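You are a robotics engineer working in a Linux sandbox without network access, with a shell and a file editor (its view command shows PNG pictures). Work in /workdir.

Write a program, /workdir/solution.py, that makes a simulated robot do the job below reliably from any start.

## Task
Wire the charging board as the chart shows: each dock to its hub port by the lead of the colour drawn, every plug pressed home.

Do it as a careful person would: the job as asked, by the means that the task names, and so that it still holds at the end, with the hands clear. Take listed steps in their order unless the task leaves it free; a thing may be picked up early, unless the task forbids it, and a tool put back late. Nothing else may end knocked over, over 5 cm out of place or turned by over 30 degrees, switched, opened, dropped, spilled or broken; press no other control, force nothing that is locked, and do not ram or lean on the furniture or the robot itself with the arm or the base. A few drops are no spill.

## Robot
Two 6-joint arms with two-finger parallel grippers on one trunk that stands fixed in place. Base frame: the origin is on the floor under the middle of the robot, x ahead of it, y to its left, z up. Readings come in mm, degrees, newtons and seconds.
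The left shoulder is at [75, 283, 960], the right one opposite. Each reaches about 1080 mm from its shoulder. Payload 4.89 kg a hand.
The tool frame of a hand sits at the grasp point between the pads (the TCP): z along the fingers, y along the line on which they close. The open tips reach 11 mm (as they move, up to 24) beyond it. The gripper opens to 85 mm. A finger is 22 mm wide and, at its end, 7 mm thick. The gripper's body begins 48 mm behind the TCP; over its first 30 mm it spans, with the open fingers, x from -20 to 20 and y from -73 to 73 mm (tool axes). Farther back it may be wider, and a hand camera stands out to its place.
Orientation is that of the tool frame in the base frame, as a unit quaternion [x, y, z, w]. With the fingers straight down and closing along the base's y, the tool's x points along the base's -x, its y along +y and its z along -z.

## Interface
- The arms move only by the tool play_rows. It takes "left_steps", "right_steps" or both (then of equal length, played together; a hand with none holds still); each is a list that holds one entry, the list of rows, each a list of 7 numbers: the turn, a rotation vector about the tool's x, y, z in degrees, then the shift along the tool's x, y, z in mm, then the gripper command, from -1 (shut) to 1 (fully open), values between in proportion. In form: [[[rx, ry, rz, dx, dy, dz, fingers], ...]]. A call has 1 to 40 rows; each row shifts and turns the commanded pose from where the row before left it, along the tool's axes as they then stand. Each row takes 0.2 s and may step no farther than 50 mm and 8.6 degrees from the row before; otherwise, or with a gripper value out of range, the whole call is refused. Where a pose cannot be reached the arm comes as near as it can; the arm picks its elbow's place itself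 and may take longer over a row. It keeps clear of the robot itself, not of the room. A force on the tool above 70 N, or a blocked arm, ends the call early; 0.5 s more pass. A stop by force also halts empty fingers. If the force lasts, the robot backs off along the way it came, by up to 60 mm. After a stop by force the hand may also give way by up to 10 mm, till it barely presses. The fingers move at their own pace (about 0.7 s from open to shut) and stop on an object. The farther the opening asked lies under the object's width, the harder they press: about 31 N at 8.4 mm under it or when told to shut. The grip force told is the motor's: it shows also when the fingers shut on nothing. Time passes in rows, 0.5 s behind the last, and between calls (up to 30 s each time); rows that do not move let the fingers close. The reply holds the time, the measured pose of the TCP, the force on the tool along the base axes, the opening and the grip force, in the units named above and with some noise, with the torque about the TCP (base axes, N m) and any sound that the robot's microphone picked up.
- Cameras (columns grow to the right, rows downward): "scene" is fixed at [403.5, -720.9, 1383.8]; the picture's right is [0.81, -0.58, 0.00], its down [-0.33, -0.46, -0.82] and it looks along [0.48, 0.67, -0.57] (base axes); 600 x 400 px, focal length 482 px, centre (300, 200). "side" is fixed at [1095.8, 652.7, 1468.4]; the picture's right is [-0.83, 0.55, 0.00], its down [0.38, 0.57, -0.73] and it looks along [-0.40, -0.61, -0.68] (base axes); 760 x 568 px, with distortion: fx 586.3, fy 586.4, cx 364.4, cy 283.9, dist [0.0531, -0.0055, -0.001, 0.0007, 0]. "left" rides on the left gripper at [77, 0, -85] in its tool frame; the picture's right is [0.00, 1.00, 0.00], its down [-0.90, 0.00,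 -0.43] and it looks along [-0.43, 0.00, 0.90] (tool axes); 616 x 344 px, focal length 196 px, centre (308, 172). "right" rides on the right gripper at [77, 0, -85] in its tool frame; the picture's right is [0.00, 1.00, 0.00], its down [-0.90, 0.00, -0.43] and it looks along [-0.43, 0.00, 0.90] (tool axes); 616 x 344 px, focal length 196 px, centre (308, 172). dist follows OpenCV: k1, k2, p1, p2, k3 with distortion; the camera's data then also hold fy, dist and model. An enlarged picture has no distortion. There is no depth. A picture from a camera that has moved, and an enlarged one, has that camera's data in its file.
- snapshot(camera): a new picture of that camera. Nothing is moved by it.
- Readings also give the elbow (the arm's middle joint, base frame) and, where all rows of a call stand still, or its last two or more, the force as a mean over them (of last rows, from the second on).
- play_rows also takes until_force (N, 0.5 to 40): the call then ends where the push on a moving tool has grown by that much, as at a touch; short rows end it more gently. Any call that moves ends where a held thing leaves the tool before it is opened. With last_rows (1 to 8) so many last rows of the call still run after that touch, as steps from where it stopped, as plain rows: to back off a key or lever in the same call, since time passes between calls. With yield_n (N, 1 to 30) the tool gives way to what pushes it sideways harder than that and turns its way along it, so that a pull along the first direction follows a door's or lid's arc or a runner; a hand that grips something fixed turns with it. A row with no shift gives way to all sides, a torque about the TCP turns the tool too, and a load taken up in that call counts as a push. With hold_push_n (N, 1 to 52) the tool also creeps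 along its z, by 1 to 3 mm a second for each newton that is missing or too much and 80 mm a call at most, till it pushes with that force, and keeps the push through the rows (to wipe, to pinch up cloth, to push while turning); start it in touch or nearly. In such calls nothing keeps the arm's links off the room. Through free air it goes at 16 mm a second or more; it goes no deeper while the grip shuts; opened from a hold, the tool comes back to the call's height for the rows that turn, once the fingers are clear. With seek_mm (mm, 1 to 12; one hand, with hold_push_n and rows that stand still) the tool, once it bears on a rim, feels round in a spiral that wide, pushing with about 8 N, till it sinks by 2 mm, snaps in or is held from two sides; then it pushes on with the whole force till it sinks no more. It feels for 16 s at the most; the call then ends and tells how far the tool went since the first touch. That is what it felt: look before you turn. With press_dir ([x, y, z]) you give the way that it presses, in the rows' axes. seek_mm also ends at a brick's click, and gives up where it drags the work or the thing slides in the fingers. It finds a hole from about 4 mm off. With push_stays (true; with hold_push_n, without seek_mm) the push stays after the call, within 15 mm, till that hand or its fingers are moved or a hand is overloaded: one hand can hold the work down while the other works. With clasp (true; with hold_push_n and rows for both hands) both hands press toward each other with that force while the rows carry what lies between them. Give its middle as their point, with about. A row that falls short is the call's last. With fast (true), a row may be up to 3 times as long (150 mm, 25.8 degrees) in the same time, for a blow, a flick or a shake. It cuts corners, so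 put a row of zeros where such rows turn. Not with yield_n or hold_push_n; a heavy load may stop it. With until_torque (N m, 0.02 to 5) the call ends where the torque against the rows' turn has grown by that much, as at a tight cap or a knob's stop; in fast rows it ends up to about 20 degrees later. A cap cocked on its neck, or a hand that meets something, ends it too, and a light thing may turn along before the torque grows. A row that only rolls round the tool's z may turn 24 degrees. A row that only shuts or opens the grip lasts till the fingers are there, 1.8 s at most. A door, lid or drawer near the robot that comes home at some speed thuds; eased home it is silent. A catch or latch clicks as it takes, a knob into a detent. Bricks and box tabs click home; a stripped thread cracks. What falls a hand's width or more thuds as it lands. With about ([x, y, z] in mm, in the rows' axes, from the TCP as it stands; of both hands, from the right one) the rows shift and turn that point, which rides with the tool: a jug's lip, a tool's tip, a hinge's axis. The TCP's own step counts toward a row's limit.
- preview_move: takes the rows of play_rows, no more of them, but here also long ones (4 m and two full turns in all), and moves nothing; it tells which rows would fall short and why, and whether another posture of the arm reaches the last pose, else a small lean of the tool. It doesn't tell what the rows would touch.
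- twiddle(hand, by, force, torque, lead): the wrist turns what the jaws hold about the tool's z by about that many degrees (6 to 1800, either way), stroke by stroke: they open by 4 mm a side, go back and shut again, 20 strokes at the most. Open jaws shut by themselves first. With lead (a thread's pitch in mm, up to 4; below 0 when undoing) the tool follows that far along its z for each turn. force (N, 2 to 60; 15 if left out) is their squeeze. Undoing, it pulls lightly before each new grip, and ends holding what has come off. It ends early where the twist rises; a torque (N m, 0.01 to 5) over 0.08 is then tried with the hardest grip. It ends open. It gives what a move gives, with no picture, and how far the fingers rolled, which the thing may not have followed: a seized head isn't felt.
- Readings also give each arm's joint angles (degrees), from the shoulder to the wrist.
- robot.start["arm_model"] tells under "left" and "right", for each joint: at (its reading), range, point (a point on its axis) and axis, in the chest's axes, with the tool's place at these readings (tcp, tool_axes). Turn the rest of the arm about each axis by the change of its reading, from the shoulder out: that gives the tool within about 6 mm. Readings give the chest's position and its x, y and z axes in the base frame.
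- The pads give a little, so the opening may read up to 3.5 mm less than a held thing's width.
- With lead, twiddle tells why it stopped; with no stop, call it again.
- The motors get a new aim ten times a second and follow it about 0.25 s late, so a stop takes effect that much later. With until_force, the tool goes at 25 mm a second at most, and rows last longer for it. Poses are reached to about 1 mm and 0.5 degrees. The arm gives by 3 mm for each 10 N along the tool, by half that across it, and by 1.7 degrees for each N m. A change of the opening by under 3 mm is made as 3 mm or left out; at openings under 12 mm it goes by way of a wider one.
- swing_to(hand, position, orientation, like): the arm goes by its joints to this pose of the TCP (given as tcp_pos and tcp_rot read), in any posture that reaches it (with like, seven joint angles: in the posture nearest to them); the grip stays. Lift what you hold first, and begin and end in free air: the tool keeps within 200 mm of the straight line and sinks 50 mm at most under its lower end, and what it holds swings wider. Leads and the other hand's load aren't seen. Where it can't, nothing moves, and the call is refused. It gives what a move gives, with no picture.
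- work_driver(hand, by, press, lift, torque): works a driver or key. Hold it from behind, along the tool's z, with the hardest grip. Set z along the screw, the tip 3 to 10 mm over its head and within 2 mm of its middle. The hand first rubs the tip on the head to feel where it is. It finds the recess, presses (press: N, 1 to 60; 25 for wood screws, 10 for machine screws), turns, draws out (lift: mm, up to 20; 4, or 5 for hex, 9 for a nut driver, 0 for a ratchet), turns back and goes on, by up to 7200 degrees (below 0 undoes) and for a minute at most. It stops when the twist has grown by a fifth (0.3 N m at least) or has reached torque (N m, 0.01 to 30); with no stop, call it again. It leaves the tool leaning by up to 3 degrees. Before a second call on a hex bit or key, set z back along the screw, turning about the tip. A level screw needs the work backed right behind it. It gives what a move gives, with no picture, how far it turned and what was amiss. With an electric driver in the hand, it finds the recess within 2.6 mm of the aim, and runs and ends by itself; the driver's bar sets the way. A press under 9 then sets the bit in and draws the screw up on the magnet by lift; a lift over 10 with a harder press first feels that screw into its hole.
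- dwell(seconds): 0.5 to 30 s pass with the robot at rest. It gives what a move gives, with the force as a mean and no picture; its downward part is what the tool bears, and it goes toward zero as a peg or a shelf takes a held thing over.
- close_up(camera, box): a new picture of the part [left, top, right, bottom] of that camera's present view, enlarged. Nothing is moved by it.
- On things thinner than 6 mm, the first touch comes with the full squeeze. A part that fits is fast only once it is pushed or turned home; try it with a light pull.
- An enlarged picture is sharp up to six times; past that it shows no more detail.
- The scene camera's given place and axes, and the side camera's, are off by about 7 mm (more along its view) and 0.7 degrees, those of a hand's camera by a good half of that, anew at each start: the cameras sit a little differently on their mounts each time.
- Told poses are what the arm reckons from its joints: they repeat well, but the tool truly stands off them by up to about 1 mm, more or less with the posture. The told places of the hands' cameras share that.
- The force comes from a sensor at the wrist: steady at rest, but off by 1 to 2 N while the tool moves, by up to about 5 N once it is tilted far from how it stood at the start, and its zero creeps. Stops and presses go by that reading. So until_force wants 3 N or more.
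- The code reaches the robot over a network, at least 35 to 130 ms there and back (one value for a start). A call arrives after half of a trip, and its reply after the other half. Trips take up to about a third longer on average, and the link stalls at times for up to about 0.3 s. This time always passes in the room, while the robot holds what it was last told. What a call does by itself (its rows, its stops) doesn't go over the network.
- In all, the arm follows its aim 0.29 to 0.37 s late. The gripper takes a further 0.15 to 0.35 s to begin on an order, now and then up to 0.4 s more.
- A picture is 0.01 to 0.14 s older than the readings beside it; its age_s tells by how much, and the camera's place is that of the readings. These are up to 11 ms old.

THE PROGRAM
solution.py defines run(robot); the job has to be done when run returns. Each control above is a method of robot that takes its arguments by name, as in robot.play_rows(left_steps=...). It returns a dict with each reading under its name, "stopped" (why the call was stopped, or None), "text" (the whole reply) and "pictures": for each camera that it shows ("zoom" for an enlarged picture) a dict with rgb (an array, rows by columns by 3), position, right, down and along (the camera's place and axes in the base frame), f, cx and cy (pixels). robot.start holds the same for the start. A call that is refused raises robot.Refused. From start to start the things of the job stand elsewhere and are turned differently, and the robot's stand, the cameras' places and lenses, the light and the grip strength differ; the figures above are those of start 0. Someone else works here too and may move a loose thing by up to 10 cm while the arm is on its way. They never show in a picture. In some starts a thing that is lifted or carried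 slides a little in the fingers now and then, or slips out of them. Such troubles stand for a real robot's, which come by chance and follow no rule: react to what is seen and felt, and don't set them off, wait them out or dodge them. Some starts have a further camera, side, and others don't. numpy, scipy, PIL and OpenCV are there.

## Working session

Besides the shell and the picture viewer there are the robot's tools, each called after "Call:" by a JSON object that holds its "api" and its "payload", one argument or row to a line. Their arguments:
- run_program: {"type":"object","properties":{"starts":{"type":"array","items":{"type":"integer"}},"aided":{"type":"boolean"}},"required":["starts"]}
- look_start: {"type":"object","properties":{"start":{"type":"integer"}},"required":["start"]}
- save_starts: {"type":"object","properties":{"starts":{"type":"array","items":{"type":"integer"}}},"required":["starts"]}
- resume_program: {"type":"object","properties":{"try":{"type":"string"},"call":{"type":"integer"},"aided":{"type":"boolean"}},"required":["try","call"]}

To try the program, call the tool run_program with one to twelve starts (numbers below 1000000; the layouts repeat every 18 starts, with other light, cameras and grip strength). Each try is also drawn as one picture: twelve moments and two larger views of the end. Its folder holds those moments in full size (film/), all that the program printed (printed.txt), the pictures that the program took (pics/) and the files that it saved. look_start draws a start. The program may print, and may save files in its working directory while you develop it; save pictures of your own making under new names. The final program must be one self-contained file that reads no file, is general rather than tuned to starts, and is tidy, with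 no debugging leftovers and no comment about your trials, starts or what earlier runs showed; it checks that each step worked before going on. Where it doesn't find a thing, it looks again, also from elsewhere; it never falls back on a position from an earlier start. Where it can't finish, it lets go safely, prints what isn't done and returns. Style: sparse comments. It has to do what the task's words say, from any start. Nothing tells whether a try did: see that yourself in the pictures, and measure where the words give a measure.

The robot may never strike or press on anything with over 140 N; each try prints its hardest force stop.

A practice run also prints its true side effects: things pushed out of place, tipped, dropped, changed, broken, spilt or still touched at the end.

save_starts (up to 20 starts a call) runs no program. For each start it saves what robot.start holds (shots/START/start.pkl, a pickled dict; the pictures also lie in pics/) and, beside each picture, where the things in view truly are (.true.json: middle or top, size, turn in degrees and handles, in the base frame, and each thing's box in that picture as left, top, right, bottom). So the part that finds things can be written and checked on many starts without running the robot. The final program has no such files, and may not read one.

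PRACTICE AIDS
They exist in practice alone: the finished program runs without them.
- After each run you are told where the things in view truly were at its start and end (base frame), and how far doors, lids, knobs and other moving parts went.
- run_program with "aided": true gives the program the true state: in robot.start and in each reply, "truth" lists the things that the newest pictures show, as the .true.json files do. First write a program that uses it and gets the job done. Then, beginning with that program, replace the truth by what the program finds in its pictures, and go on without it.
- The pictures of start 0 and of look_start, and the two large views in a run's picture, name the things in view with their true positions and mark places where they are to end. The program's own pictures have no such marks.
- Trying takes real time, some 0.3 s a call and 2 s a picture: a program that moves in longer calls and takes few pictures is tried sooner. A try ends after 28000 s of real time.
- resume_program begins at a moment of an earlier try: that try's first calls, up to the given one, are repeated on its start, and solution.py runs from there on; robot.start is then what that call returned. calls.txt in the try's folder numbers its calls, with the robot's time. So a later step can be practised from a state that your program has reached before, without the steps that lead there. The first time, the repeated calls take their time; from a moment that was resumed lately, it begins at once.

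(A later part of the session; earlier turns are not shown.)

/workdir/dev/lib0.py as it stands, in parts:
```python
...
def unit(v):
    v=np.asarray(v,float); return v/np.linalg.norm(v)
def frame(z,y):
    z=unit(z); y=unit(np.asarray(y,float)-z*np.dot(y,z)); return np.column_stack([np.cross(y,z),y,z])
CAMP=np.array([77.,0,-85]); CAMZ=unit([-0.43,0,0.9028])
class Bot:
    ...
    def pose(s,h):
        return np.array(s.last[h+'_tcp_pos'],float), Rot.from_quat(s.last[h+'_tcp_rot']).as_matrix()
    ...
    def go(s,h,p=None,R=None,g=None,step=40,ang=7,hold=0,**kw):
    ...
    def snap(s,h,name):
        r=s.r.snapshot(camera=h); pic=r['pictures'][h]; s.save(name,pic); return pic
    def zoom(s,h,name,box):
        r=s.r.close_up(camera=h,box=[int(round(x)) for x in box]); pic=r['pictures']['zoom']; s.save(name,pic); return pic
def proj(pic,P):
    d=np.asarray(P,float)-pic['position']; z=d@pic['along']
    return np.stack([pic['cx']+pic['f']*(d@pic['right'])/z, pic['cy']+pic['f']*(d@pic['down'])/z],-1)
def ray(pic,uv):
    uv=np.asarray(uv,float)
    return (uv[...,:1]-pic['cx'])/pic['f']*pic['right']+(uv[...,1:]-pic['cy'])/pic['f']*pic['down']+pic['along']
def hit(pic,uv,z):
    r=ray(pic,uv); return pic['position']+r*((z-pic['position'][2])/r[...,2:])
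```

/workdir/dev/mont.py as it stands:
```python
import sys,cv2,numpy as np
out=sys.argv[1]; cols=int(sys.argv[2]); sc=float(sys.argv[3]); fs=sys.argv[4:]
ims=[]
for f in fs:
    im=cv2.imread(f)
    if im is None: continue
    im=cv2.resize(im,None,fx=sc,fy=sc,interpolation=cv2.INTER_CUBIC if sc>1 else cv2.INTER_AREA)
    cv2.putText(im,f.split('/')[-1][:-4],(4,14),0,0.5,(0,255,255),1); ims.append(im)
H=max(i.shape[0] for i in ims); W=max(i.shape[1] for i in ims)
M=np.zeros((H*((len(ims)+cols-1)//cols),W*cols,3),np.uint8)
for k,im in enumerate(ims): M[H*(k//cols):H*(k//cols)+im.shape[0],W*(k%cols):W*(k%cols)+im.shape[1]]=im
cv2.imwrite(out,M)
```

View /workdir/v/m.png

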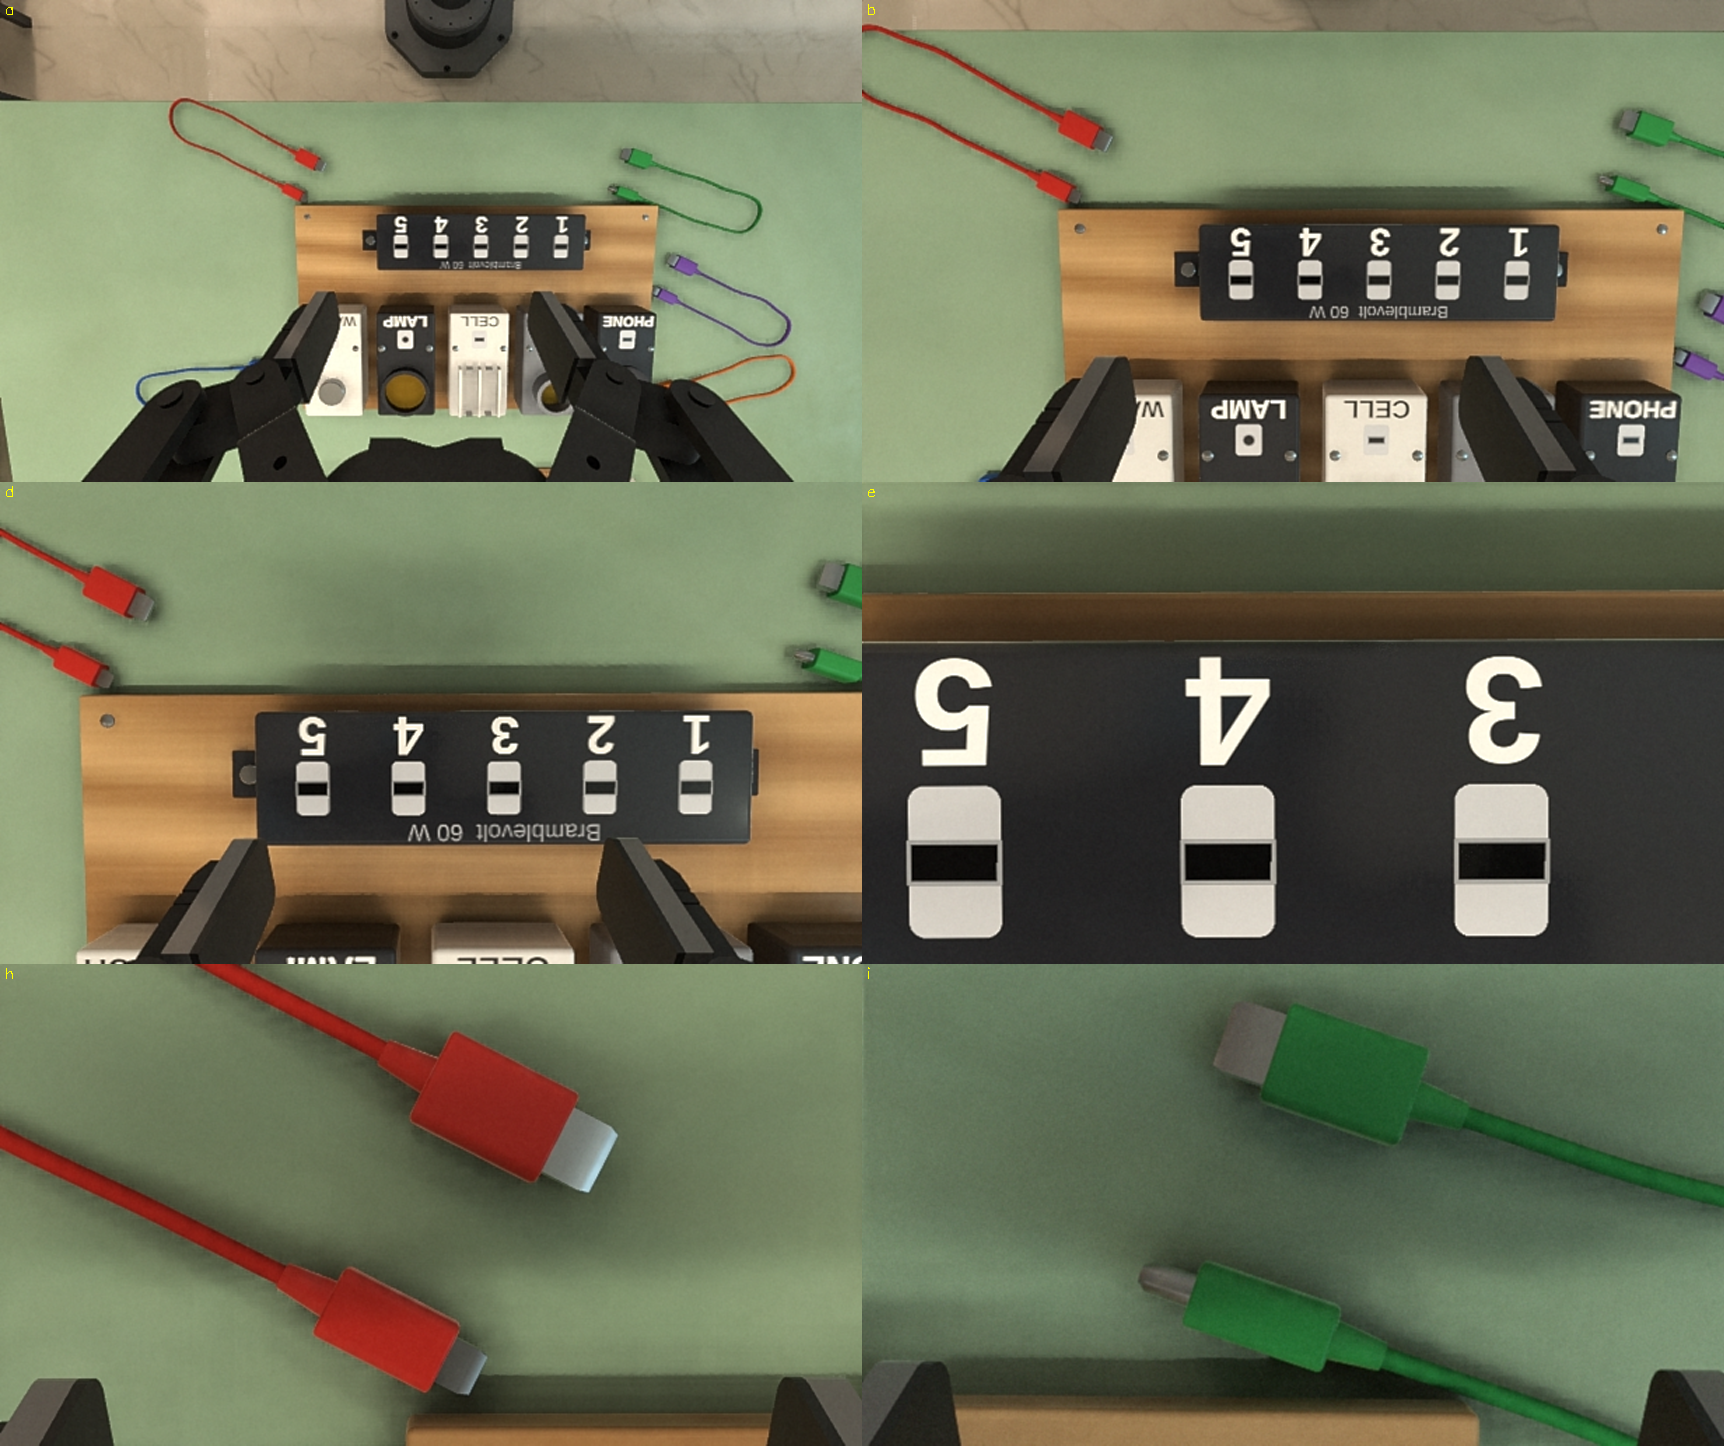

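```bash
cd /workdir; cat > dev/t1.py <<'EOF'
import sys; sys.path.insert(0,'dev')
from lib0 import *
for st in (0,5):
  s=pickle.load(open(f'shots/{st}/start.pkl','rb'))
  print(s['chest position'],s['chest axes'])
  for h in ('left','right'):
    m=s['arm_model'][h]
    T=np.eye(4); 
    print(h)
    for i in range(7):
        a=np.array(m['axis'][i]); p=np.array(m['point'][i])
        if i==2: continue
        print(i,T[:3,:3]@p+T[:3,3],T[:3,:3]@a)
        R=Rot.from_rotvec(-np.radians(m['at'][i])*unit(a)).as_matrix()
        E=np.eye(4); E[:3,:3]=R; E[:3,3]=p-R@p; T=T@E
    print(T[:3,:3]@m['tcp']+T[:3,3], T[:3,:3]@np.array(m['tool_axes']).T)
d='runs/002_start0/'
def L(n): return pickle.load(open(d+n+'.pkl','rb'))[0]
def tri(obs):
    A=np.zeros((3,3));b=np.zeros(3)
    for pic,uv in obs:
        r=unit(ray(pic,np.array(uv))); M=np.eye(3)-np.outer(r,r); A+=M; b+=M@pic['position']
    return np.linalg.solve(A,b)
B,D=L('b'),L('d')
for ub,ud in [((1241,280),(313,789)),((1379,280),(504,788)),((1517,280),(696,787))]:
    print(tri([(B,((ub[0]-862)/1.4,ub[1]/1.4)),(D,(ud[0]/1.4,(ud[1]-482)/1.4))]))
A=L('a')
for uv in [(401,247),(481,247),(561,247),(405,339),(479,339),(627,339),(378,214),(585,214),(585,269)]: print(hit(A,np.array(uv)/1.4,780))
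for uv in [(295,205),(659,205),(430,101)]: print(hit(A,np.array(uv)/1.4,750))
EOF
python3 dev/t1.py
```

```text
[-0.1, -0.0, 959.8] [[1.0, -0.0002, 0.0], [0.0002, 1.0, 0.0], [0.0, 0.0, 1.0]]
left
0 [ 60. 420.   0.] [ 0.  0. -1.]
1 [ 59.97 282.04   0.  ] [0. 1. 0.]
3 [ 60.01 413.01 424.97] [0. 1. 0.]
4 [ 59.94 413.   816.95] [-0. -1. -0.]
5 [ 59.94 286.   816.95] [ 1. -0. -0.]
6 [159.97 185.92 817.01] [-0.  1. -0.]
[159.9   43.92 816.99] [[-1.  0.  0.]
 [-0. -0. -1.]
 [-0. -1.  0.]]
right
0 [  60. -420.    0.] [0. 0. 1.]
1 [  60.04 -281.97    0.  ] [-0.  1.  0.]
3 [  60.01 -413.01  425.04] [-0.  1.  0.]
4 [  60.03 -413.05  817.05] [ 0. -1. -0.]
5 [  59.97 -286.06  817.05] [-1. -0. -0.]
6 [ 160.03 -186.04  817.13] [-0.  1.  0.]
[159.99 -43.94 817.15] [[-1.  0. -0.]
 [-0. -0.  1.]
 [ 0.  1.  0.]]
[0.0, 0.1, 960.1] [[1.0, -0.0002, 0.0], [0.0002, 1.0, 0.0], [0.0, 0.0, 1.0]]
left
0 [ 60. 420.   0.] [ 0.  0. -1.]
1 [ 60.05 281.99   0.  ] [-0.  1.  0.]
3 [ 60.02 413.02 424.99] [-0.  1.  0.]
4 [ 59.98 412.96 817.01] [ 0. -1. -0.]
5 [ 59.94 286.06 817.01] [ 1.  0. -0.]
6 [159.96 185.98 817.06] [-0.  1.  0.]
[160.    43.98 817.01] [[-1. -0.  0.]
 [-0.  0. -1.]
 [ 0. -1. -0.]]
right
0 [  60. -420.    0.] [0. 0. 1.]
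1 [  60.05 -282.      0.  ] [0. 1. 0.]
3 [  60.02 -412.99  424.96] [0. 1. 0.]
4 [  59.98 -413.05  816.88] [-0. -1. -0.]
5 [  60.08 -286.02  816.88] [-1.  0. -0.]
6 [ 160.   -186.08  816.91] [-0.  1. -0.]
[160.04 -43.97 816.83] [[-1. -0. -0.]
 [-0.  0.  1.]
 [-0.  1. -0.]]
[765.03 -92.34 782.07]
[763.75 -10.33 791.5 ]
[764.71  76.03 780.46]
[765.32 -92.4  780.  ]
[765.12  -8.19 780.  ]
[764.92  76.17 780.  ]
[865.51 -88.73 780.  ]
[865.41  -8.53 780.  ]
[865.19 152.27 780.  ]
[ 730.83 -116.11  780.  ]
[730.24  99.76 780.  ]
[788.34 102.7  780.  ]
[ 720.49 -216.68  750.  ]
[719.3  201.31 750.  ]
[605.31 -62.31 750.  ]
```

```bash
cd /workdir; cat > dev/kin.py <<'EOF'
import numpy as np
from scipy.spatial.transform import Rotation as Rot
LIM=np.array([[-170,170],[-95,112],[2,164],[-66,273],[-170,170],[-175,175]])
def ik(h,p,R):
    s=1 if h=='right' else -1
    z=R[:,2]; P5=np.asarray(p,float)-242*z-np.array([60,-420*s,960.])
    rho=np.hypot(P5[0],P5[1])
    a=np.arctan2(P5[1],P5[0])-np.arcsin(s*134/rho)
    u=np.array([np.cos(a),np.sin(a),0]); n=np.array([-np.sin(a),np.cos(a),0])
    w=np.cross(z,n); sn=np.linalg.norm(w); w/=sn
    P4=P5-100*w; r,hh=P4@u,P4[2]; d=np.hypot(r,hh)
    c=(d*d-425**2-392**2)/(2*425*392)
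    q3=np.arccos(np.clip(c,-1,1)); q1=np.arctan2(r,hh)-np.arctan2(392*np.sin(q3),425+392*np.cos(q3))
    q4=q1+q3+np.arctan2(w[2],w@u)
    q5=np.arctan2(sn,s*(z@n))
    x=R[:,0]; q6=s*np.arctan2(-(np.cross(-w,x)@z),-w@x)*-1
    return np.degrees([s*a,q1,q3,q4,q5,q6]),d,P4[2]+960
if __name__=='__main__':
    import pickle,json,glob,sys
    sys.path.insert(0,'dev')
    from lib0 import *
    s=pickle.load(open('shots/0/start.pkl','rb'))
    for h in('left','right'): print(ik(h,s[h+'_tcp_pos'],Rot.from_quat(s[h+'_tcp_rot']).as_matrix()),s[h+'_joint angles'])
    for th in (45,55,60):
      out=[]
      for i in range(18):
        T={}
        for f in glob.glob(f'shots/{i}/pics/*.true.json'):
            for t in json.load(open(f))['things']:
                if 'plug' in t['name'] and t['size'][0]==17: T[t['name']]=t
        for n,t in T.items():
            h='right' if n[0] in 'rb' else 'left'
            ya=np.radians(t['yaw']); a=np.array([-np.sin(ya),np.cos(ya),0])
            z=a*np.sin(np.radians(th))+np.array([0,0,-np.cos(np.radians(th))])
            x=a*np.cos(np.radians(th))+np.array([0,0,np.sin(np.radians(th))])
            R=np.column_stack([x,np.cross(z,x),z])
            p=np.array(t['centre'])+[0,0,5]-20*z
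            q,d,z4=ik(h,p,R)
            out.append([*q,d,z4-740])
            if d>810 or z4<740+90: print(th,i,n,t['centre'],t['yaw'],q,round(d),round(z4-740))
      out=np.array(out); print(out.min(0),out.max(0))
    for tilt in (30,45):
     for h in('left','right'):
      for p in ([865,160,800],[865,0,800],[865,-160,800],[865,-160,900],[765,0,800]):
        t=np.radians(tilt); R=frame([np.sin(t),0,-np.cos(t)],[0,1,0])
        print(tilt,h,p,ik(h,p,R))
EOF
python3 dev/kin.py
```

```text
(array([ -6.39,  18.34,  87.75, 106.09,  90.  ,  -6.39]), np.float64(589.3974783151075), np.float64(1254.8)) [-6.4, 18.3, 0.0, 87.8, 106.1, 90.0, -6.4]
(array([  9.86,   3.16, 106.51, 109.67,  90.  ,   9.86]), np.float64(489.47348709213213), np.float64(1252.4)) [9.9, 3.2, 0.0, 106.5, 109.7, 90.0, 9.9]
45 3 orange plug [917.0, 326.0, 744.0] 145.0 [-11.41  87.84   0.    51.93  60.82  33.94] 875 253
45 6 orange plug [897.0, 187.0, 744.0] 156.0 [-4.43 84.57  8.79 67.9  51.55 52.56] 815 237
[-41.36  23.39   0.    51.93  45.    29.47 239.82 149.19] [  7.41  87.84 146.17 200.65  63.8  129.6  875.28 255.82]
55 3 orange plug [917.0, 326.0, 744.0] 145.0 [-12.6   89.25   0.    42.73  56.47  27.64] 906 232
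55 6 orange plug [897.0, 187.0, 744.0] 156.0 [-6.04 90.18  0.   54.61 44.84 44.77] 834 217
55 7 blue plug [846.0, -320.0, 744.0] 29.0 [-14.24  83.8   11.58  51.    53.37  31.38] 813 229
[-45.59  27.45   0.    42.73  35.    23.38 231.51 104.11] [  4.02  90.18 147.4  213.57  60.46 132.34 905.61 234.47]
60 3 blue plug [728.0, -191.0, 744.0] -36.0 [ -9.6   55.53 111.2  204.33  39.13 134.79] 462 79
60 3 orange plug [917.0, 326.0, 744.0] 145.0 [-13.08  90.06   0.    37.87  54.65  24.17] 921 219
60 5 orange plug [837.0, 189.0, 744.0] 150.0 [-6.43 84.09 13.53 51.82 45.83 34.12] 811 212
60 6 orange plug [897.0, 187.0, 744.0] 156.0 [-6.7  90.93  0.   49.44 41.87 40.1 ] 845 206
60 7 blue plug [846.0, -320.0, 744.0] 29.0 [-14.82  90.22   0.    40.04  51.33  27.52] 827 217
60 12 blue plug [803.0, -378.0, 744.0] 35.0 [-18.07  87.43   5.2   38.47  58.64  20.6 ] 816 221
[-47.3   29.78   0.    37.87  30.    20.11 230.62  78.99] [  2.62  90.93 147.53 220.07  59.22 134.79 921.01 221.32]
30 left [865, 160, 800] (array([ 10.26,  52.56,  78.63, 160.8 ,  95.11,   8.91]), np.float64(632.4266616919545), np.float64(960.1814965130723))
30 left [865, 0, 800] (array([ 21.94,  60.55,  61.25, 149.97, 100.77,  19.23]), np.float64(703.2404806726151), np.float64(962.3684984554284))
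30 left [865, -160, 800] (array([ 31.7 ,  77.41,  25.43, 129.  , 105.23,  28.14]), np.float64(796.9980518921813), np.float64(965.4898142904789))
30 left [865, -160, 900] (array([ 31.7 ,  72.61,  20.54, 119.31, 105.23,  28.14]), np.float64(803.9302566628699), np.float64(1065.489814290479))
30 left [765, 0, 800] (array([ 24.99,  50.83,  81.75, 160.2 , 102.19,  21.98]), np.float64(618.1602260588332), np.float64(963.2120284889525))
30 right [865, 160, 800] (array([ 31.7 ,  77.41,  25.43, 129.  , 105.23,  28.14]), np.float64(796.9980518921813), np.float64(965.4898142904789))
30 right [865, 0, 800] (array([ 21.94,  60.55,  61.25, 149.97, 100.77,  19.23]), np.float64(703.2404806726151), np.float64(962.3684984554284))
30 right [865, -160, 800] (array([ 10.26,  52.56,  78.63, 160.8 ,  95.11,   8.91]), np.float64(632.4266616919545), np.float64(960.1814965130723))
30 right [865, -160, 900] (array([ 10.26,  44.4 ,  76.87, 150.87,  95.11,   8.91]), np.float64(640.3122532963462), np.float64(1060.1814965130723))
30 right [765, 0, 800] (array([ 24.99,  50.83,  81.75, 160.2 , 102.19,  21.98]), np.float64(618.1602260588332), np.float64(963.2120284889525))
45 left [865, 160, 800] (array([ 11.02,  55.29,  84.86, 184.62,  97.77,   7.84]), np.float64(603.4172644971346), np.float64(901.0705947019422))
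45 left [865, 0, 800] (array([ 23.38,  62.3 ,  68.1 , 172.95, 106.29,  17.  ]), np.float64(677.1886070408307), np.float64(903.4977424673641))
45 left [865, -160, 800] (array([ 33.49,  75.95,  37.51, 153.29, 112.96,  25.07]), np.float64(773.6907895373924), np.float64(907.0702328950318))
45 left [865, -160, 900] (array([ 33.49,  68.46,  37.68, 145.97, 112.96,  25.07]), np.float64(773.3120226622628), np.float64(1007.0702328950318))
45 left [765, 0, 800] (array([ 26.81,  54.13,  86.82, 182.71, 108.6 ,  19.67]), np.float64(593.9244221625996), np.float64(904.534350241671))
45 right [865, 160, 800] (array([ 33.49,  75.95,  37.51, 153.29, 112.96,  25.07]), np.float64(773.6907895373924), np.float64(907.0702328950318))
45 right [865, 0, 800] (array([ 23.38,  62.3 ,  68.1 , 172.95, 106.29,  17.  ]), np.float64(677.1886070408307), np.float64(903.4977424673641))
45 right [865, -160, 800] (array([ 11.02,  55.29,  84.86, 184.62,  97.77,   7.84]), np.float64(603.4172644971346), np.float64(901.0705947019422))
45 right [865, -160, 900] (array([ 11.02,  45.63,  85.17, 175.27,  97.77,   7.84]), np.float64(601.9356394446115), np.float64(1001.0705947019422))
45 right [765, 0, 800] (array([ 26.81,  54.13,  86.82, 182.71, 108.6 ,  19.67]), np.float64(593.9244221625996), np.float64(904.534350241671))
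```

```bash
cd /workdir; cat >> dev/lib0.py <<'EOF'
UP=np.array([0,0,1.])
def pickR(a,th):
    t=np.radians(th); z=a*np.sin(t)-UP*np.cos(t); x=a*np.cos(t)+UP*np.sin(t)
    return np.column_stack([x,np.cross(z,x),z])
def G(o): return o/42.5-1
def zoomat(b,h,name,P,k):
    pic=b.r.snapshot(camera=h)['pictures'][h] if h in('scene','side') else None
    if pic is None:
        p,R=b.pose(h); C=R@frame(CAMZ,[0,1,0]); pic=dict(position=p+R@CAMP,right=C[:,1],down=-C[:,0],along=C[:,2],f=196.3,cx=308,cy=172); H,W=344,616
    else: H,W=pic['rgb'].shape[:2]
    u,v=proj(pic,P); w,hh=W/k/2,H/k/2
    u=np.clip(u,w,W-w); v=np.clip(v,hh,H-hh)
    return b.zoom(h,name,[u-w,v-hh,u+w,v+hh])
EOF
cat > dev/e2.py <<'EOF'
def run(robot):
    b=Bot(robot); h='right'
    b.go(h,[780,-330,790],pickR(np.array([0,1.,0]),0),G(17))
    r=b.go(h,[780,-330,750],until_force=4,step=5); print(r['text'])
    r=robot.dwell(seconds=0.5); b.last=r; print(r['right_tcp_pos'],r['right_wrist_force'])
    b.go(h,[780,-330,800])
    b.go(h,[780,-330,790],pickR(np.array([0,1.,0]),55))
    b.go(h,[780,-330,750],until_force=4,step=5)
    r=robot.dwell(seconds=0.5); b.last=r; print(r['right_tcp_pos'],r['right_wrist_force'])
    zoomat(b,'scene','s0',[780,-320,760],6)
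    zoomat(b,h,'h0',[780,-310,745],3)
    ztouch=r['right_tcp_pos'][2]
    b.go(h,[780,-330,830])
    ya=np.radians(-27); a=np.array([-np.sin(ya),np.cos(ya),0]); c=np.array([667,-205,744.5])
    R=pickR(a,55)
    corner=np.array([-11,0,24.])
    p=c+a*2-R@corner; p[2]=ztouch+1.5
    b.go(h,p+[0,0,60],R,G(34))
    zoomat(b,h,'h1',c,4)
    b.go(h,p,step=15)
    zoomat(b,h,'h2',c,4)
    b.go(h,g=-1,hold=4)
    zoomat(b,h,'h3',c,4)
    zoomat(b,'scene','s1',c,6)
    b.go(h,p+[0,0,100],step=15)
    zoomat(b,h,'h4',c+[0,0,100],4)
    zoomat(b,'scene','s2',c+[0,0,50],2.5)
    t=np.radians(35); Ri=frame([np.sin(t),0,-np.cos(t)],[0,1,0])
    b.go('left',[550,400,1050])
    b.go(h,[720,-120,860],Ri,step=15,ang=5)
    zoomat(b,'scene','s3',[720,-120,800],2)
    b.go(h,[748,34,840],Ri,step=15,ang=5)
    zoomat(b,'scene','s4',[720,-60,800],2)
    zoomat(b,'side','s5',[720,-60,800],2)
    b.snap(h,'h5')
    zoomat(b,h,'h6',[765,34,795],4)
EOF
cat dev/lib0.py dev/e2.py > solution.py
```

```text
(no output)
```

Call:
{"api": "run_program", "payload": {
  "starts": [0],
  "aided": true
}}

```text
start 0: the program ran to its end; ended at 33 s after 34 calls; force stops 0; side effects: cb red lead a is still touched; picture: runs/003_start0/film.png
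truly, at the start (base frame, mm): red lead middle [642.0, -300.0, 742.0]; red plug middle [667.0, -205.0, 744.0], turned -27.0 degrees; red plug middle [704.0, -225.0, 744.0], turned -27.0 degrees; green lead middle [716.0, 262.0, 742.0]; green plug middle [666.0, 178.0, 744.0], turned 162.0 degrees; green plug middle [706.0, 165.0, 745.0], turned 162.0 degrees; blue lead middle [949.0, -366.0, 742.0]; blue plug middle [918.0, -273.0, 744.0], turned 6.0 degrees; blue plug middle [960.0, -270.0, 744.0], turned 6.0 degrees; orange lead middle [941.0, 329.0, 742.0]; orange plug middle [948.0, 231.0, 744.0], turned -163.0 degrees; orange plug middle [989.0, 243.0, 745.0], turned -163.0 degrees; purple lead middle [851.0, 318.0, 742.0]; purple plug middle [791.0, 241.0, 744.0], turned 155.0 degrees; purple plug middle [829.0, 224.0, 744.0], turned 155.0 degrees
truly, at the end (base frame, mm): red lead middle [787.0, -72.0, 819.0]; red plug middle [768.0, 34.0, 828.0], turned 90.0 degrees; red plug middle [705.0, -172.0, 748.0], turned -58.0 degrees; green lead middle [716.0, 262.0, 742.0]; green plug middle [666.0, 178.0, 744.0], turned 162.0 degrees; green plug middle [706.0, 165.0, 745.0], turned 162.0 degrees; blue lead middle [949.0, -366.0, 742.0]; blue plug middle [918.0, -273.0, 744.0], turned 6.0 degrees; blue plug middle [960.0, -270.0, 744.0], turned 6.0 degrees; orange lead middle [941.0, 329.0, 742.0]; orange plug middle [948.0, 231.0, 744.0], turned -163.0 degrees; orange plug middle [989.0, 243.0, 745.0], turned -163.0 degrees; purple lead middle [851.0, 318.0, 742.0]; purple plug middle [791.0, 241.0, 744.0], turned 155.0 degrees; purple plug middle [829.0, 224.0, 744.0], turned 155.0 degrees
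705, 0.709, -0.001, 0.0]
right_wrist_force: [-0.3, 0.0, 1.3]
right_ft_torque: [0.0, -0.02, -0.01]
right_opening: 17.2
right_gripper_force: 0.1
right_joint angles: [-3.5, 46.6, 0.0, 82.3, 128.8, 90.1, 86.3]
right_elbow: [367.9, -432.1, 1252.0]
right joints allow a turn about the tool's z of: [80.0, -260.0]
chest position: [-0.1, -0.0, 959.8]
chest axes: [[1.0, 0.0, 0.0], [0.0, 1.0, 0.0], [0.0, 0.0, 1.0]]
stopped in row 7 (right hand): the force on the tool changed by as much as was asked; the commanded pose now lies on the row's line, as far along as the tool got
[780.1, -329.7, 764.2] [-0.2, -0.4, -0.1]
go right [ 780. -330.  800.] err [-0.2 -0.7 -0.6] [-0.08 -0.08  0.  ] F [0.0, -0.1, -0.7] open 17.5 J [-3.5, 43.5, 0.0, 81.7, 125.2, 90.2, 86.2] t 7.3
go right [ 780. -330.  790.] err [-0.1 -0.2  0.1] [-0.26  0.27  0.14] F [1.1, 0.2, 0.7] open 17.5 J [-19.2, 50.8, 0.0, 80.5, 106.3, 39.0, 59.0] t 9.6
STOP stopped in row 8 (right hand): the force on the tool changed by as much as was asked; the commanded pose now lies on the row's line, as far along as the tool got
go right [ 780. -330.  750.] err [ 0.4  0.4 12.9] [0. 0. 0.] F [0.8, 0.4, 1.7] open 17.5 J [-19.2, 53.4, 0.0, 80.3, 108.6, 39.0, 58.9] t 11.8
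[780.4, -329.5, 762.9] [1.3, 0.4, 1.1]
go right [ 780. -330.  830.] err [-0.3  0.7 -0.5] [-0.04 -0.18  0.07] F [1.2, 0.5, 0.0] open 17.5 J [-19.2, 47.2, 0.0, 80.2, 102.6, 39.1, 59.2] t 14.2
go right [ 661.85 -215.11  824.4 ] err [-0.65 -0.29 -0.2 ] [-0.35  0.    0.03] F [1.0, -1.5, 1.8] open 34.3 J [-12.0, 38.0, 0.0, 121.4, 180.2, 37.8, 115.5] t 15.8
go right [ 661.85 -215.11  764.4 ] err [-0.05 -0.39  0.1 ] [ 0.19  0.21 -0.08] F [1.3, -0.8, 1.9] open 34.3 J [-12.1, 47.1, 0.0, 119.7, 187.3, 37.6, 115.2] t 17.4
go right [ 661.8 -215.5  764.5] err [ 0.  -0.1  0. ] [ 0.05 -0.09  0.03] F [1.5, -1.1, 2.0] open 16.8 J [-12.1, 47.1, 0.0, 119.8, 187.3, 37.6, 115.2] t 19.5
go right [ 661.85 -215.11  864.4 ] err [0.35 0.01 0.  ] [0. 0. 0.] F [0.9, -0.7, 1.1] open 16.8 J [-12.0, 32.3, 0.0, 121.4, 174.2, 37.6, 115.3] t 21.8
go left [ 550.  400. 1050.] err [ 0.1  0.2 -0.6] [ 0.11 -0.23  0.  ] F [0.3, 0.0, 0.2] open 85.1 J [-13.6, -1.3, 0.0, 105.1, 104.0, 89.9, -13.6] t 23.5
go right [ 720. -120.  860.] err [-0.2 -0.2  0.2] [ 0.07 -0.02 -0.14] F [-0.5, -2.2, 0.7] open 17.2 J [17.1, 36.2, 0.0, 103.8, 173.8, 99.8, 14.0] t 29.7
go right [748.  34. 840.] err [ 0.2  0.2 -0.4] [-0.22 -0.02  0.07] F [-0.4, -1.9, 0.9] open 17.2 J [28.7, 48.5, 0.0, 82.4, 162.5, 105.9, 24.3] t 32.7
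```

```bash
cd /workdir/runs/003_start0; python3 ../../dev/mont.py ../../v/m.png 3 1 s0.png h0.png h1.png h2.png h3.png s1.png s2.png s3.png s4.png  h5.png h6.png h4.png
```

```text
(no output)
```

View /workdir/v/m.png

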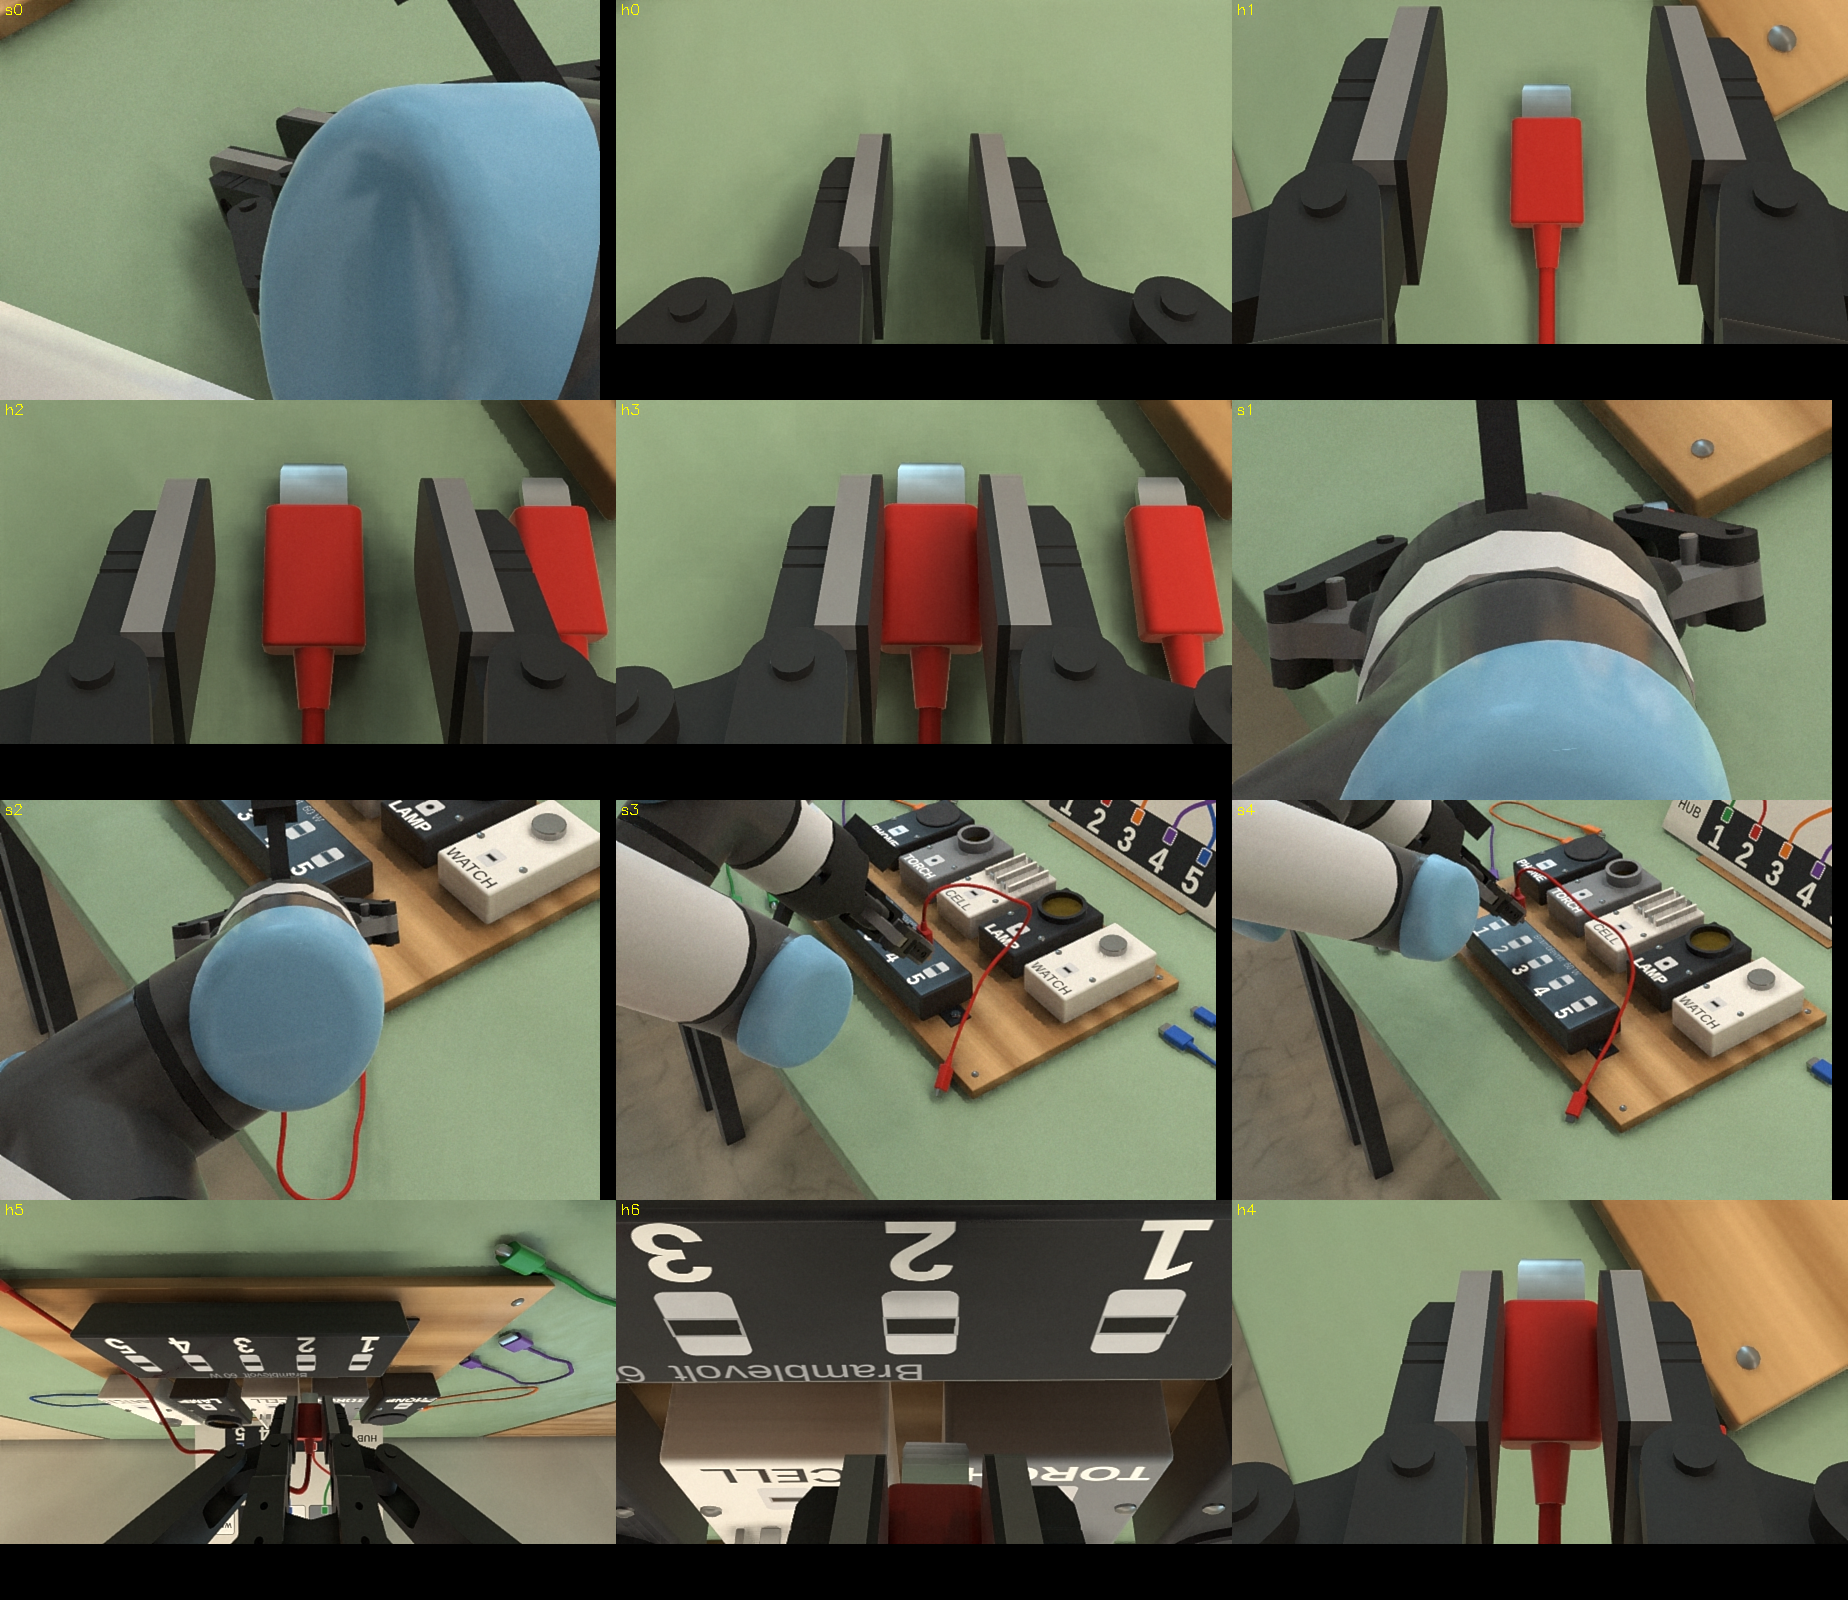

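```bash
cd /workdir; cat > dev/e3.py <<'EOF'
def truth(b,name):
    r=b.r.snapshot(camera='scene')
    for t in r['truth']:
        if t['name']==name: print('   T',t['centre'],t['yaw'],t['tilt'],t['foot_top_z'])
def run(robot):
    b=Bot(robot); h='right'
    b.go('left',[550,400,1050])
    ya=np.radians(-27); a=np.array([-np.sin(ya),np.cos(ya),0]); c=np.array([667,-205,744.5])
    R=pickR(a,55)
    corner=np.array([-11,0,24.])
    p=c-a*3-R@corner; p[2]=762.9+1.0
    b.go(h,p+[0,0,100],R,G(34))
    b.go(h,p,step=15)
    b.go(h,g=-1,hold=4)
    zoomat(b,h,'h3',c,4)
    b.go(h,p+[0,0,100],step=15)
    t=np.radians(35); Ri=frame([np.sin(t),0,-np.cos(t)],[0,1,0])
    b.go(h,[720,-120,860],Ri,step=15,ang=5)
    tip=R.T@(c+a*21-p); print('tip',tip)
    port=np.array([765,34,780.])
    P=port-Ri@tip
    b.go(h,P+[0,0,15],Ri,step=15,ang=5)
    zoomat(b,h,'h6',port,4)
    truth(b,'red plug')
    for k,(dx,dy) in enumerate([(-6,0),(-2,0),(-1,0),(0,0),(1,0),(2,0),(0,1),(0,2),(0,-1),(0,-2)]):
        b.go(h,P+[dx,dy,6],Ri,step=15,hold=1)
        b.go(h,P+[dx,dy,-12],Ri,step=2,until_force=4)
        r=robot.dwell(seconds=0.5); b.last=r; print(dx,dy,np.array(r['right_tcp_pos'])-P,r['right_wrist_force'])
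        zoomat(b,h,'t%d'%k,port,6)
        b.go(h,b.pose(h)[0]+[0,0,12],Ri,step=5)
EOF
cat dev/lib0.py dev/e3.py > solution.py
```

```text
(no output)
```

Call:
{"api": "run_program", "payload": {
  "starts": [0],
  "aided": true
}}

```text
start 0: the program ran to its end; ended at 70 s after 60 calls; force stops 0; side effects: cb red lead a is still touched; picture: runs/004_start0/film.png
truly, at the start (base frame, mm): red lead middle [642.0, -300.0, 742.0]; red plug middle [667.0, -205.0, 744.0], turned -27.0 degrees; red plug middle [704.0, -225.0, 744.0], turned -27.0 degrees; green lead middle [716.0, 262.0, 742.0]; green plug middle [666.0, 178.0, 744.0], turned 162.0 degrees; green plug middle [706.0, 165.0, 745.0], turned 162.0 degrees; blue lead middle [949.0, -366.0, 742.0]; blue plug middle [918.0, -273.0, 744.0], turned 6.0 degrees; blue plug middle [960.0, -270.0, 744.0], turned 6.0 degrees; orange lead middle [941.0, 329.0, 742.0]; orange plug middle [948.0, 231.0, 744.0], turned -163.0 degrees; orange plug middle [989.0, 243.0, 745.0], turned -163.0 degrees; purple lead middle [851.0, 318.0, 742.0]; purple plug middle [791.0, 241.0, 744.0], turned 155.0 degrees; purple plug middle [829.0, 224.0, 744.0], turned 155.0 degrees
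truly, at the end (base frame, mm): red lead middle [788.0, -73.0, 814.0]; red plug middle [765.0, 32.0, 817.0], turned 90.0 degrees; red plug middle [704.0, -171.0, 748.0], turned -59.0 degrees; green lead middle [716.0, 262.0, 742.0]; green plug middle [666.0, 178.0, 744.0], turned 162.0 degrees; green plug middle [706.0, 165.0, 745.0], turned 162.0 degrees; blue lead middle [949.0, -366.0, 742.0]; blue plug middle [918.0, -273.0, 744.0], turned 6.0 degrees; blue plug middle [960.0, -270.0, 744.0], turned 6.0 degrees; orange lead middle [941.0, 329.0, 742.0]; orange plug middle [948.0, 231.0, 744.0], turned -163.0 degrees; orange plug middle [989.0, 243.0, 745.0], turned -163.0 degrees; purple lead middle [851.0, 318.0, 742.0]; purple plug middle [791.0, 241.0, 744.0], turned 155.0 degrees; purple plug middle [829.0, 224.0, 744.0], turned 155.0 degrees
 the tool changed by as much as was asked; the commanded pose now lies on the row's line, as far along as the tool got
go right [745.6   35.   805.35] err [ 0.1   0.1  15.65] [ 0.11  0.2  -0.03] F [-0.7, -1.6, 2.1] open 17.2 J [28.9, 50.0, 0.0, 82.6, 163.9, 106.1, 24.4] t 53.2
0 1 [0.   1.1  3.65] [-0.7, -1.6, 1.5]
go right [745.6  35.1 833. ] err [ 0.1  0.1 -0.5] [-0.54 -0.17 -0.19] F [0.2, -1.3, 0.7] open 17.2 J [28.8, 48.9, 0.0, 83.0, 163.7, 105.6, 24.0] t 55.6
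go right [745.6   36.   823.35] err [ 0.1  -0.5   0.25] [ 0.11  0.2  -0.03] F [-0.1, -1.3, 1.6] open 17.2 J [28.9, 49.8, 0.0, 82.5, 163.6, 106.1, 24.5] t 56.7
STOP stopped in row 5 (right hand): the force on the tool changed by as much as was asked; the commanded pose now lies on the row's line, as far along as the tool got
go right [745.6   36.   805.35] err [ 0.   -0.6  15.65] [ 0.03 -0.06  0.11] F [0.0, -1.5, 1.8] open 17.2 J [29.0, 50.0, 0.0, 82.7, 164.3, 106.2, 24.5] t 58.2
0 2 [0.   1.5  3.65] [-0.4, -1.5, 1.5]
go right [745.6  35.5 833. ] err [-0.1 -0.1  0.4] [ 0.03 -0.06  0.11] F [0.0, -1.4, 1.0] open 17.2 J [29.0, 48.9, 0.0, 82.7, 163.1, 106.2, 24.5] t 60.6
go right [745.6   33.   823.35] err [-0.5   0.1  -0.25] [ 0.03 -0.06  0.11] F [0.0, -1.7, 1.6] open 17.2 J [28.8, 49.7, 0.0, 83.1, 164.3, 106.1, 24.3] t 61.6
STOP stopped in row 3 (right hand): the force on the tool changed by as much as was asked; the commanded pose now lies on the row's line, as far along as the tool got
go right [745.6   33.   805.35] err [-0.8   0.   15.55] [ 0.03 -0.06  0.11] F [-0.7, -1.5, 1.5] open 17.2 J [28.8, 49.8, 0.0, 83.1, 164.5, 106.2, 24.4] t 62.8
0 -1 [-0.8  -1.    3.65] [-0.5, -1.6, 1.2]
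go right [744.8  33.  833. ] err [0.6 0.6 0.4] [ 0.19  0.2  -0.54] F [0.0, -1.5, 0.9] open 16.8 J [28.8, 48.8, 0.0, 82.8, 162.8, 106.0, 23.8] t 65.2
go right [745.6   32.   823.35] err [ 0.2   0.   -0.55] [ 0.03 -0.17  0.11] F [-0.2, -1.6, 1.7] open 16.8 J [28.7, 49.7, 0.0, 83.1, 164.4, 106.1, 24.3] t 66.2
STOP stopped in row 3 (right hand): the force on the tool changed by as much as was asked; the commanded pose now lies on the row's line, as far along as the tool got
go right [745.6   32.   805.35] err [-0.2   0.3  15.55] [ 0.03 -0.17  0.11] F [0.0, -1.6, 1.3] open 16.8 J [28.7, 49.8, 0.0, 83.2, 164.6, 106.1, 24.3] t 67.5
0 -2 [-0.2  -1.7   3.75] [-0.1, -1.7, 1.4]
go right [745.4  32.3 833.1] err [ 0.1 -0.4  0.4] [ 0.03 -0.02  0.11] F [-0.2, -1.0, 0.2] open 16.8 J [28.7, 48.7, 0.0, 83.1, 163.4, 106.1, 24.3] t 69.8
```

```bash
cd /workdir/runs/004_start0; grep -v '^go\|^STOP' printed.txt; python3 ../../dev/mont.py ../../v/m.png 3 0.8 h3.png h6.png t?.png
```

```text
tip [ 5.53  0.   41.72]
   T [765.0, 34.0, 816.0] 90.0 1 [795.0, 837.0]
   T [705.0, -172.0, 748.0] -58.0 70 [738.0, 758.0]
-6 0 [-6.    0.1   3.95] [0.2, -1.8, 1.5]
-2 0 [-1.5   0.    3.55] [-0.2, -1.7, 1.7]
-1 0 [-1.3   0.    3.85] [-0.6, -1.6, 1.2]
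0 0 [ 0.2  -0.1   3.65] [-0.2, -1.2, 0.9]
1 0 [1.1  0.5  3.65] [0.0, -1.4, 2.0]
2 0 [1.9  0.   3.75] [-0.2, -1.5, 1.6]
0 1 [0.   1.1  3.65] [-0.7, -1.6, 1.5]
0 2 [0.   1.5  3.65] [-0.4, -1.5, 1.5]
0 -1 [-0.8  -1.    3.65] [-0.5, -1.6, 1.2]
0 -2 [-0.2  -1.7   3.75] [-0.1, -1.7, 1.4]
```

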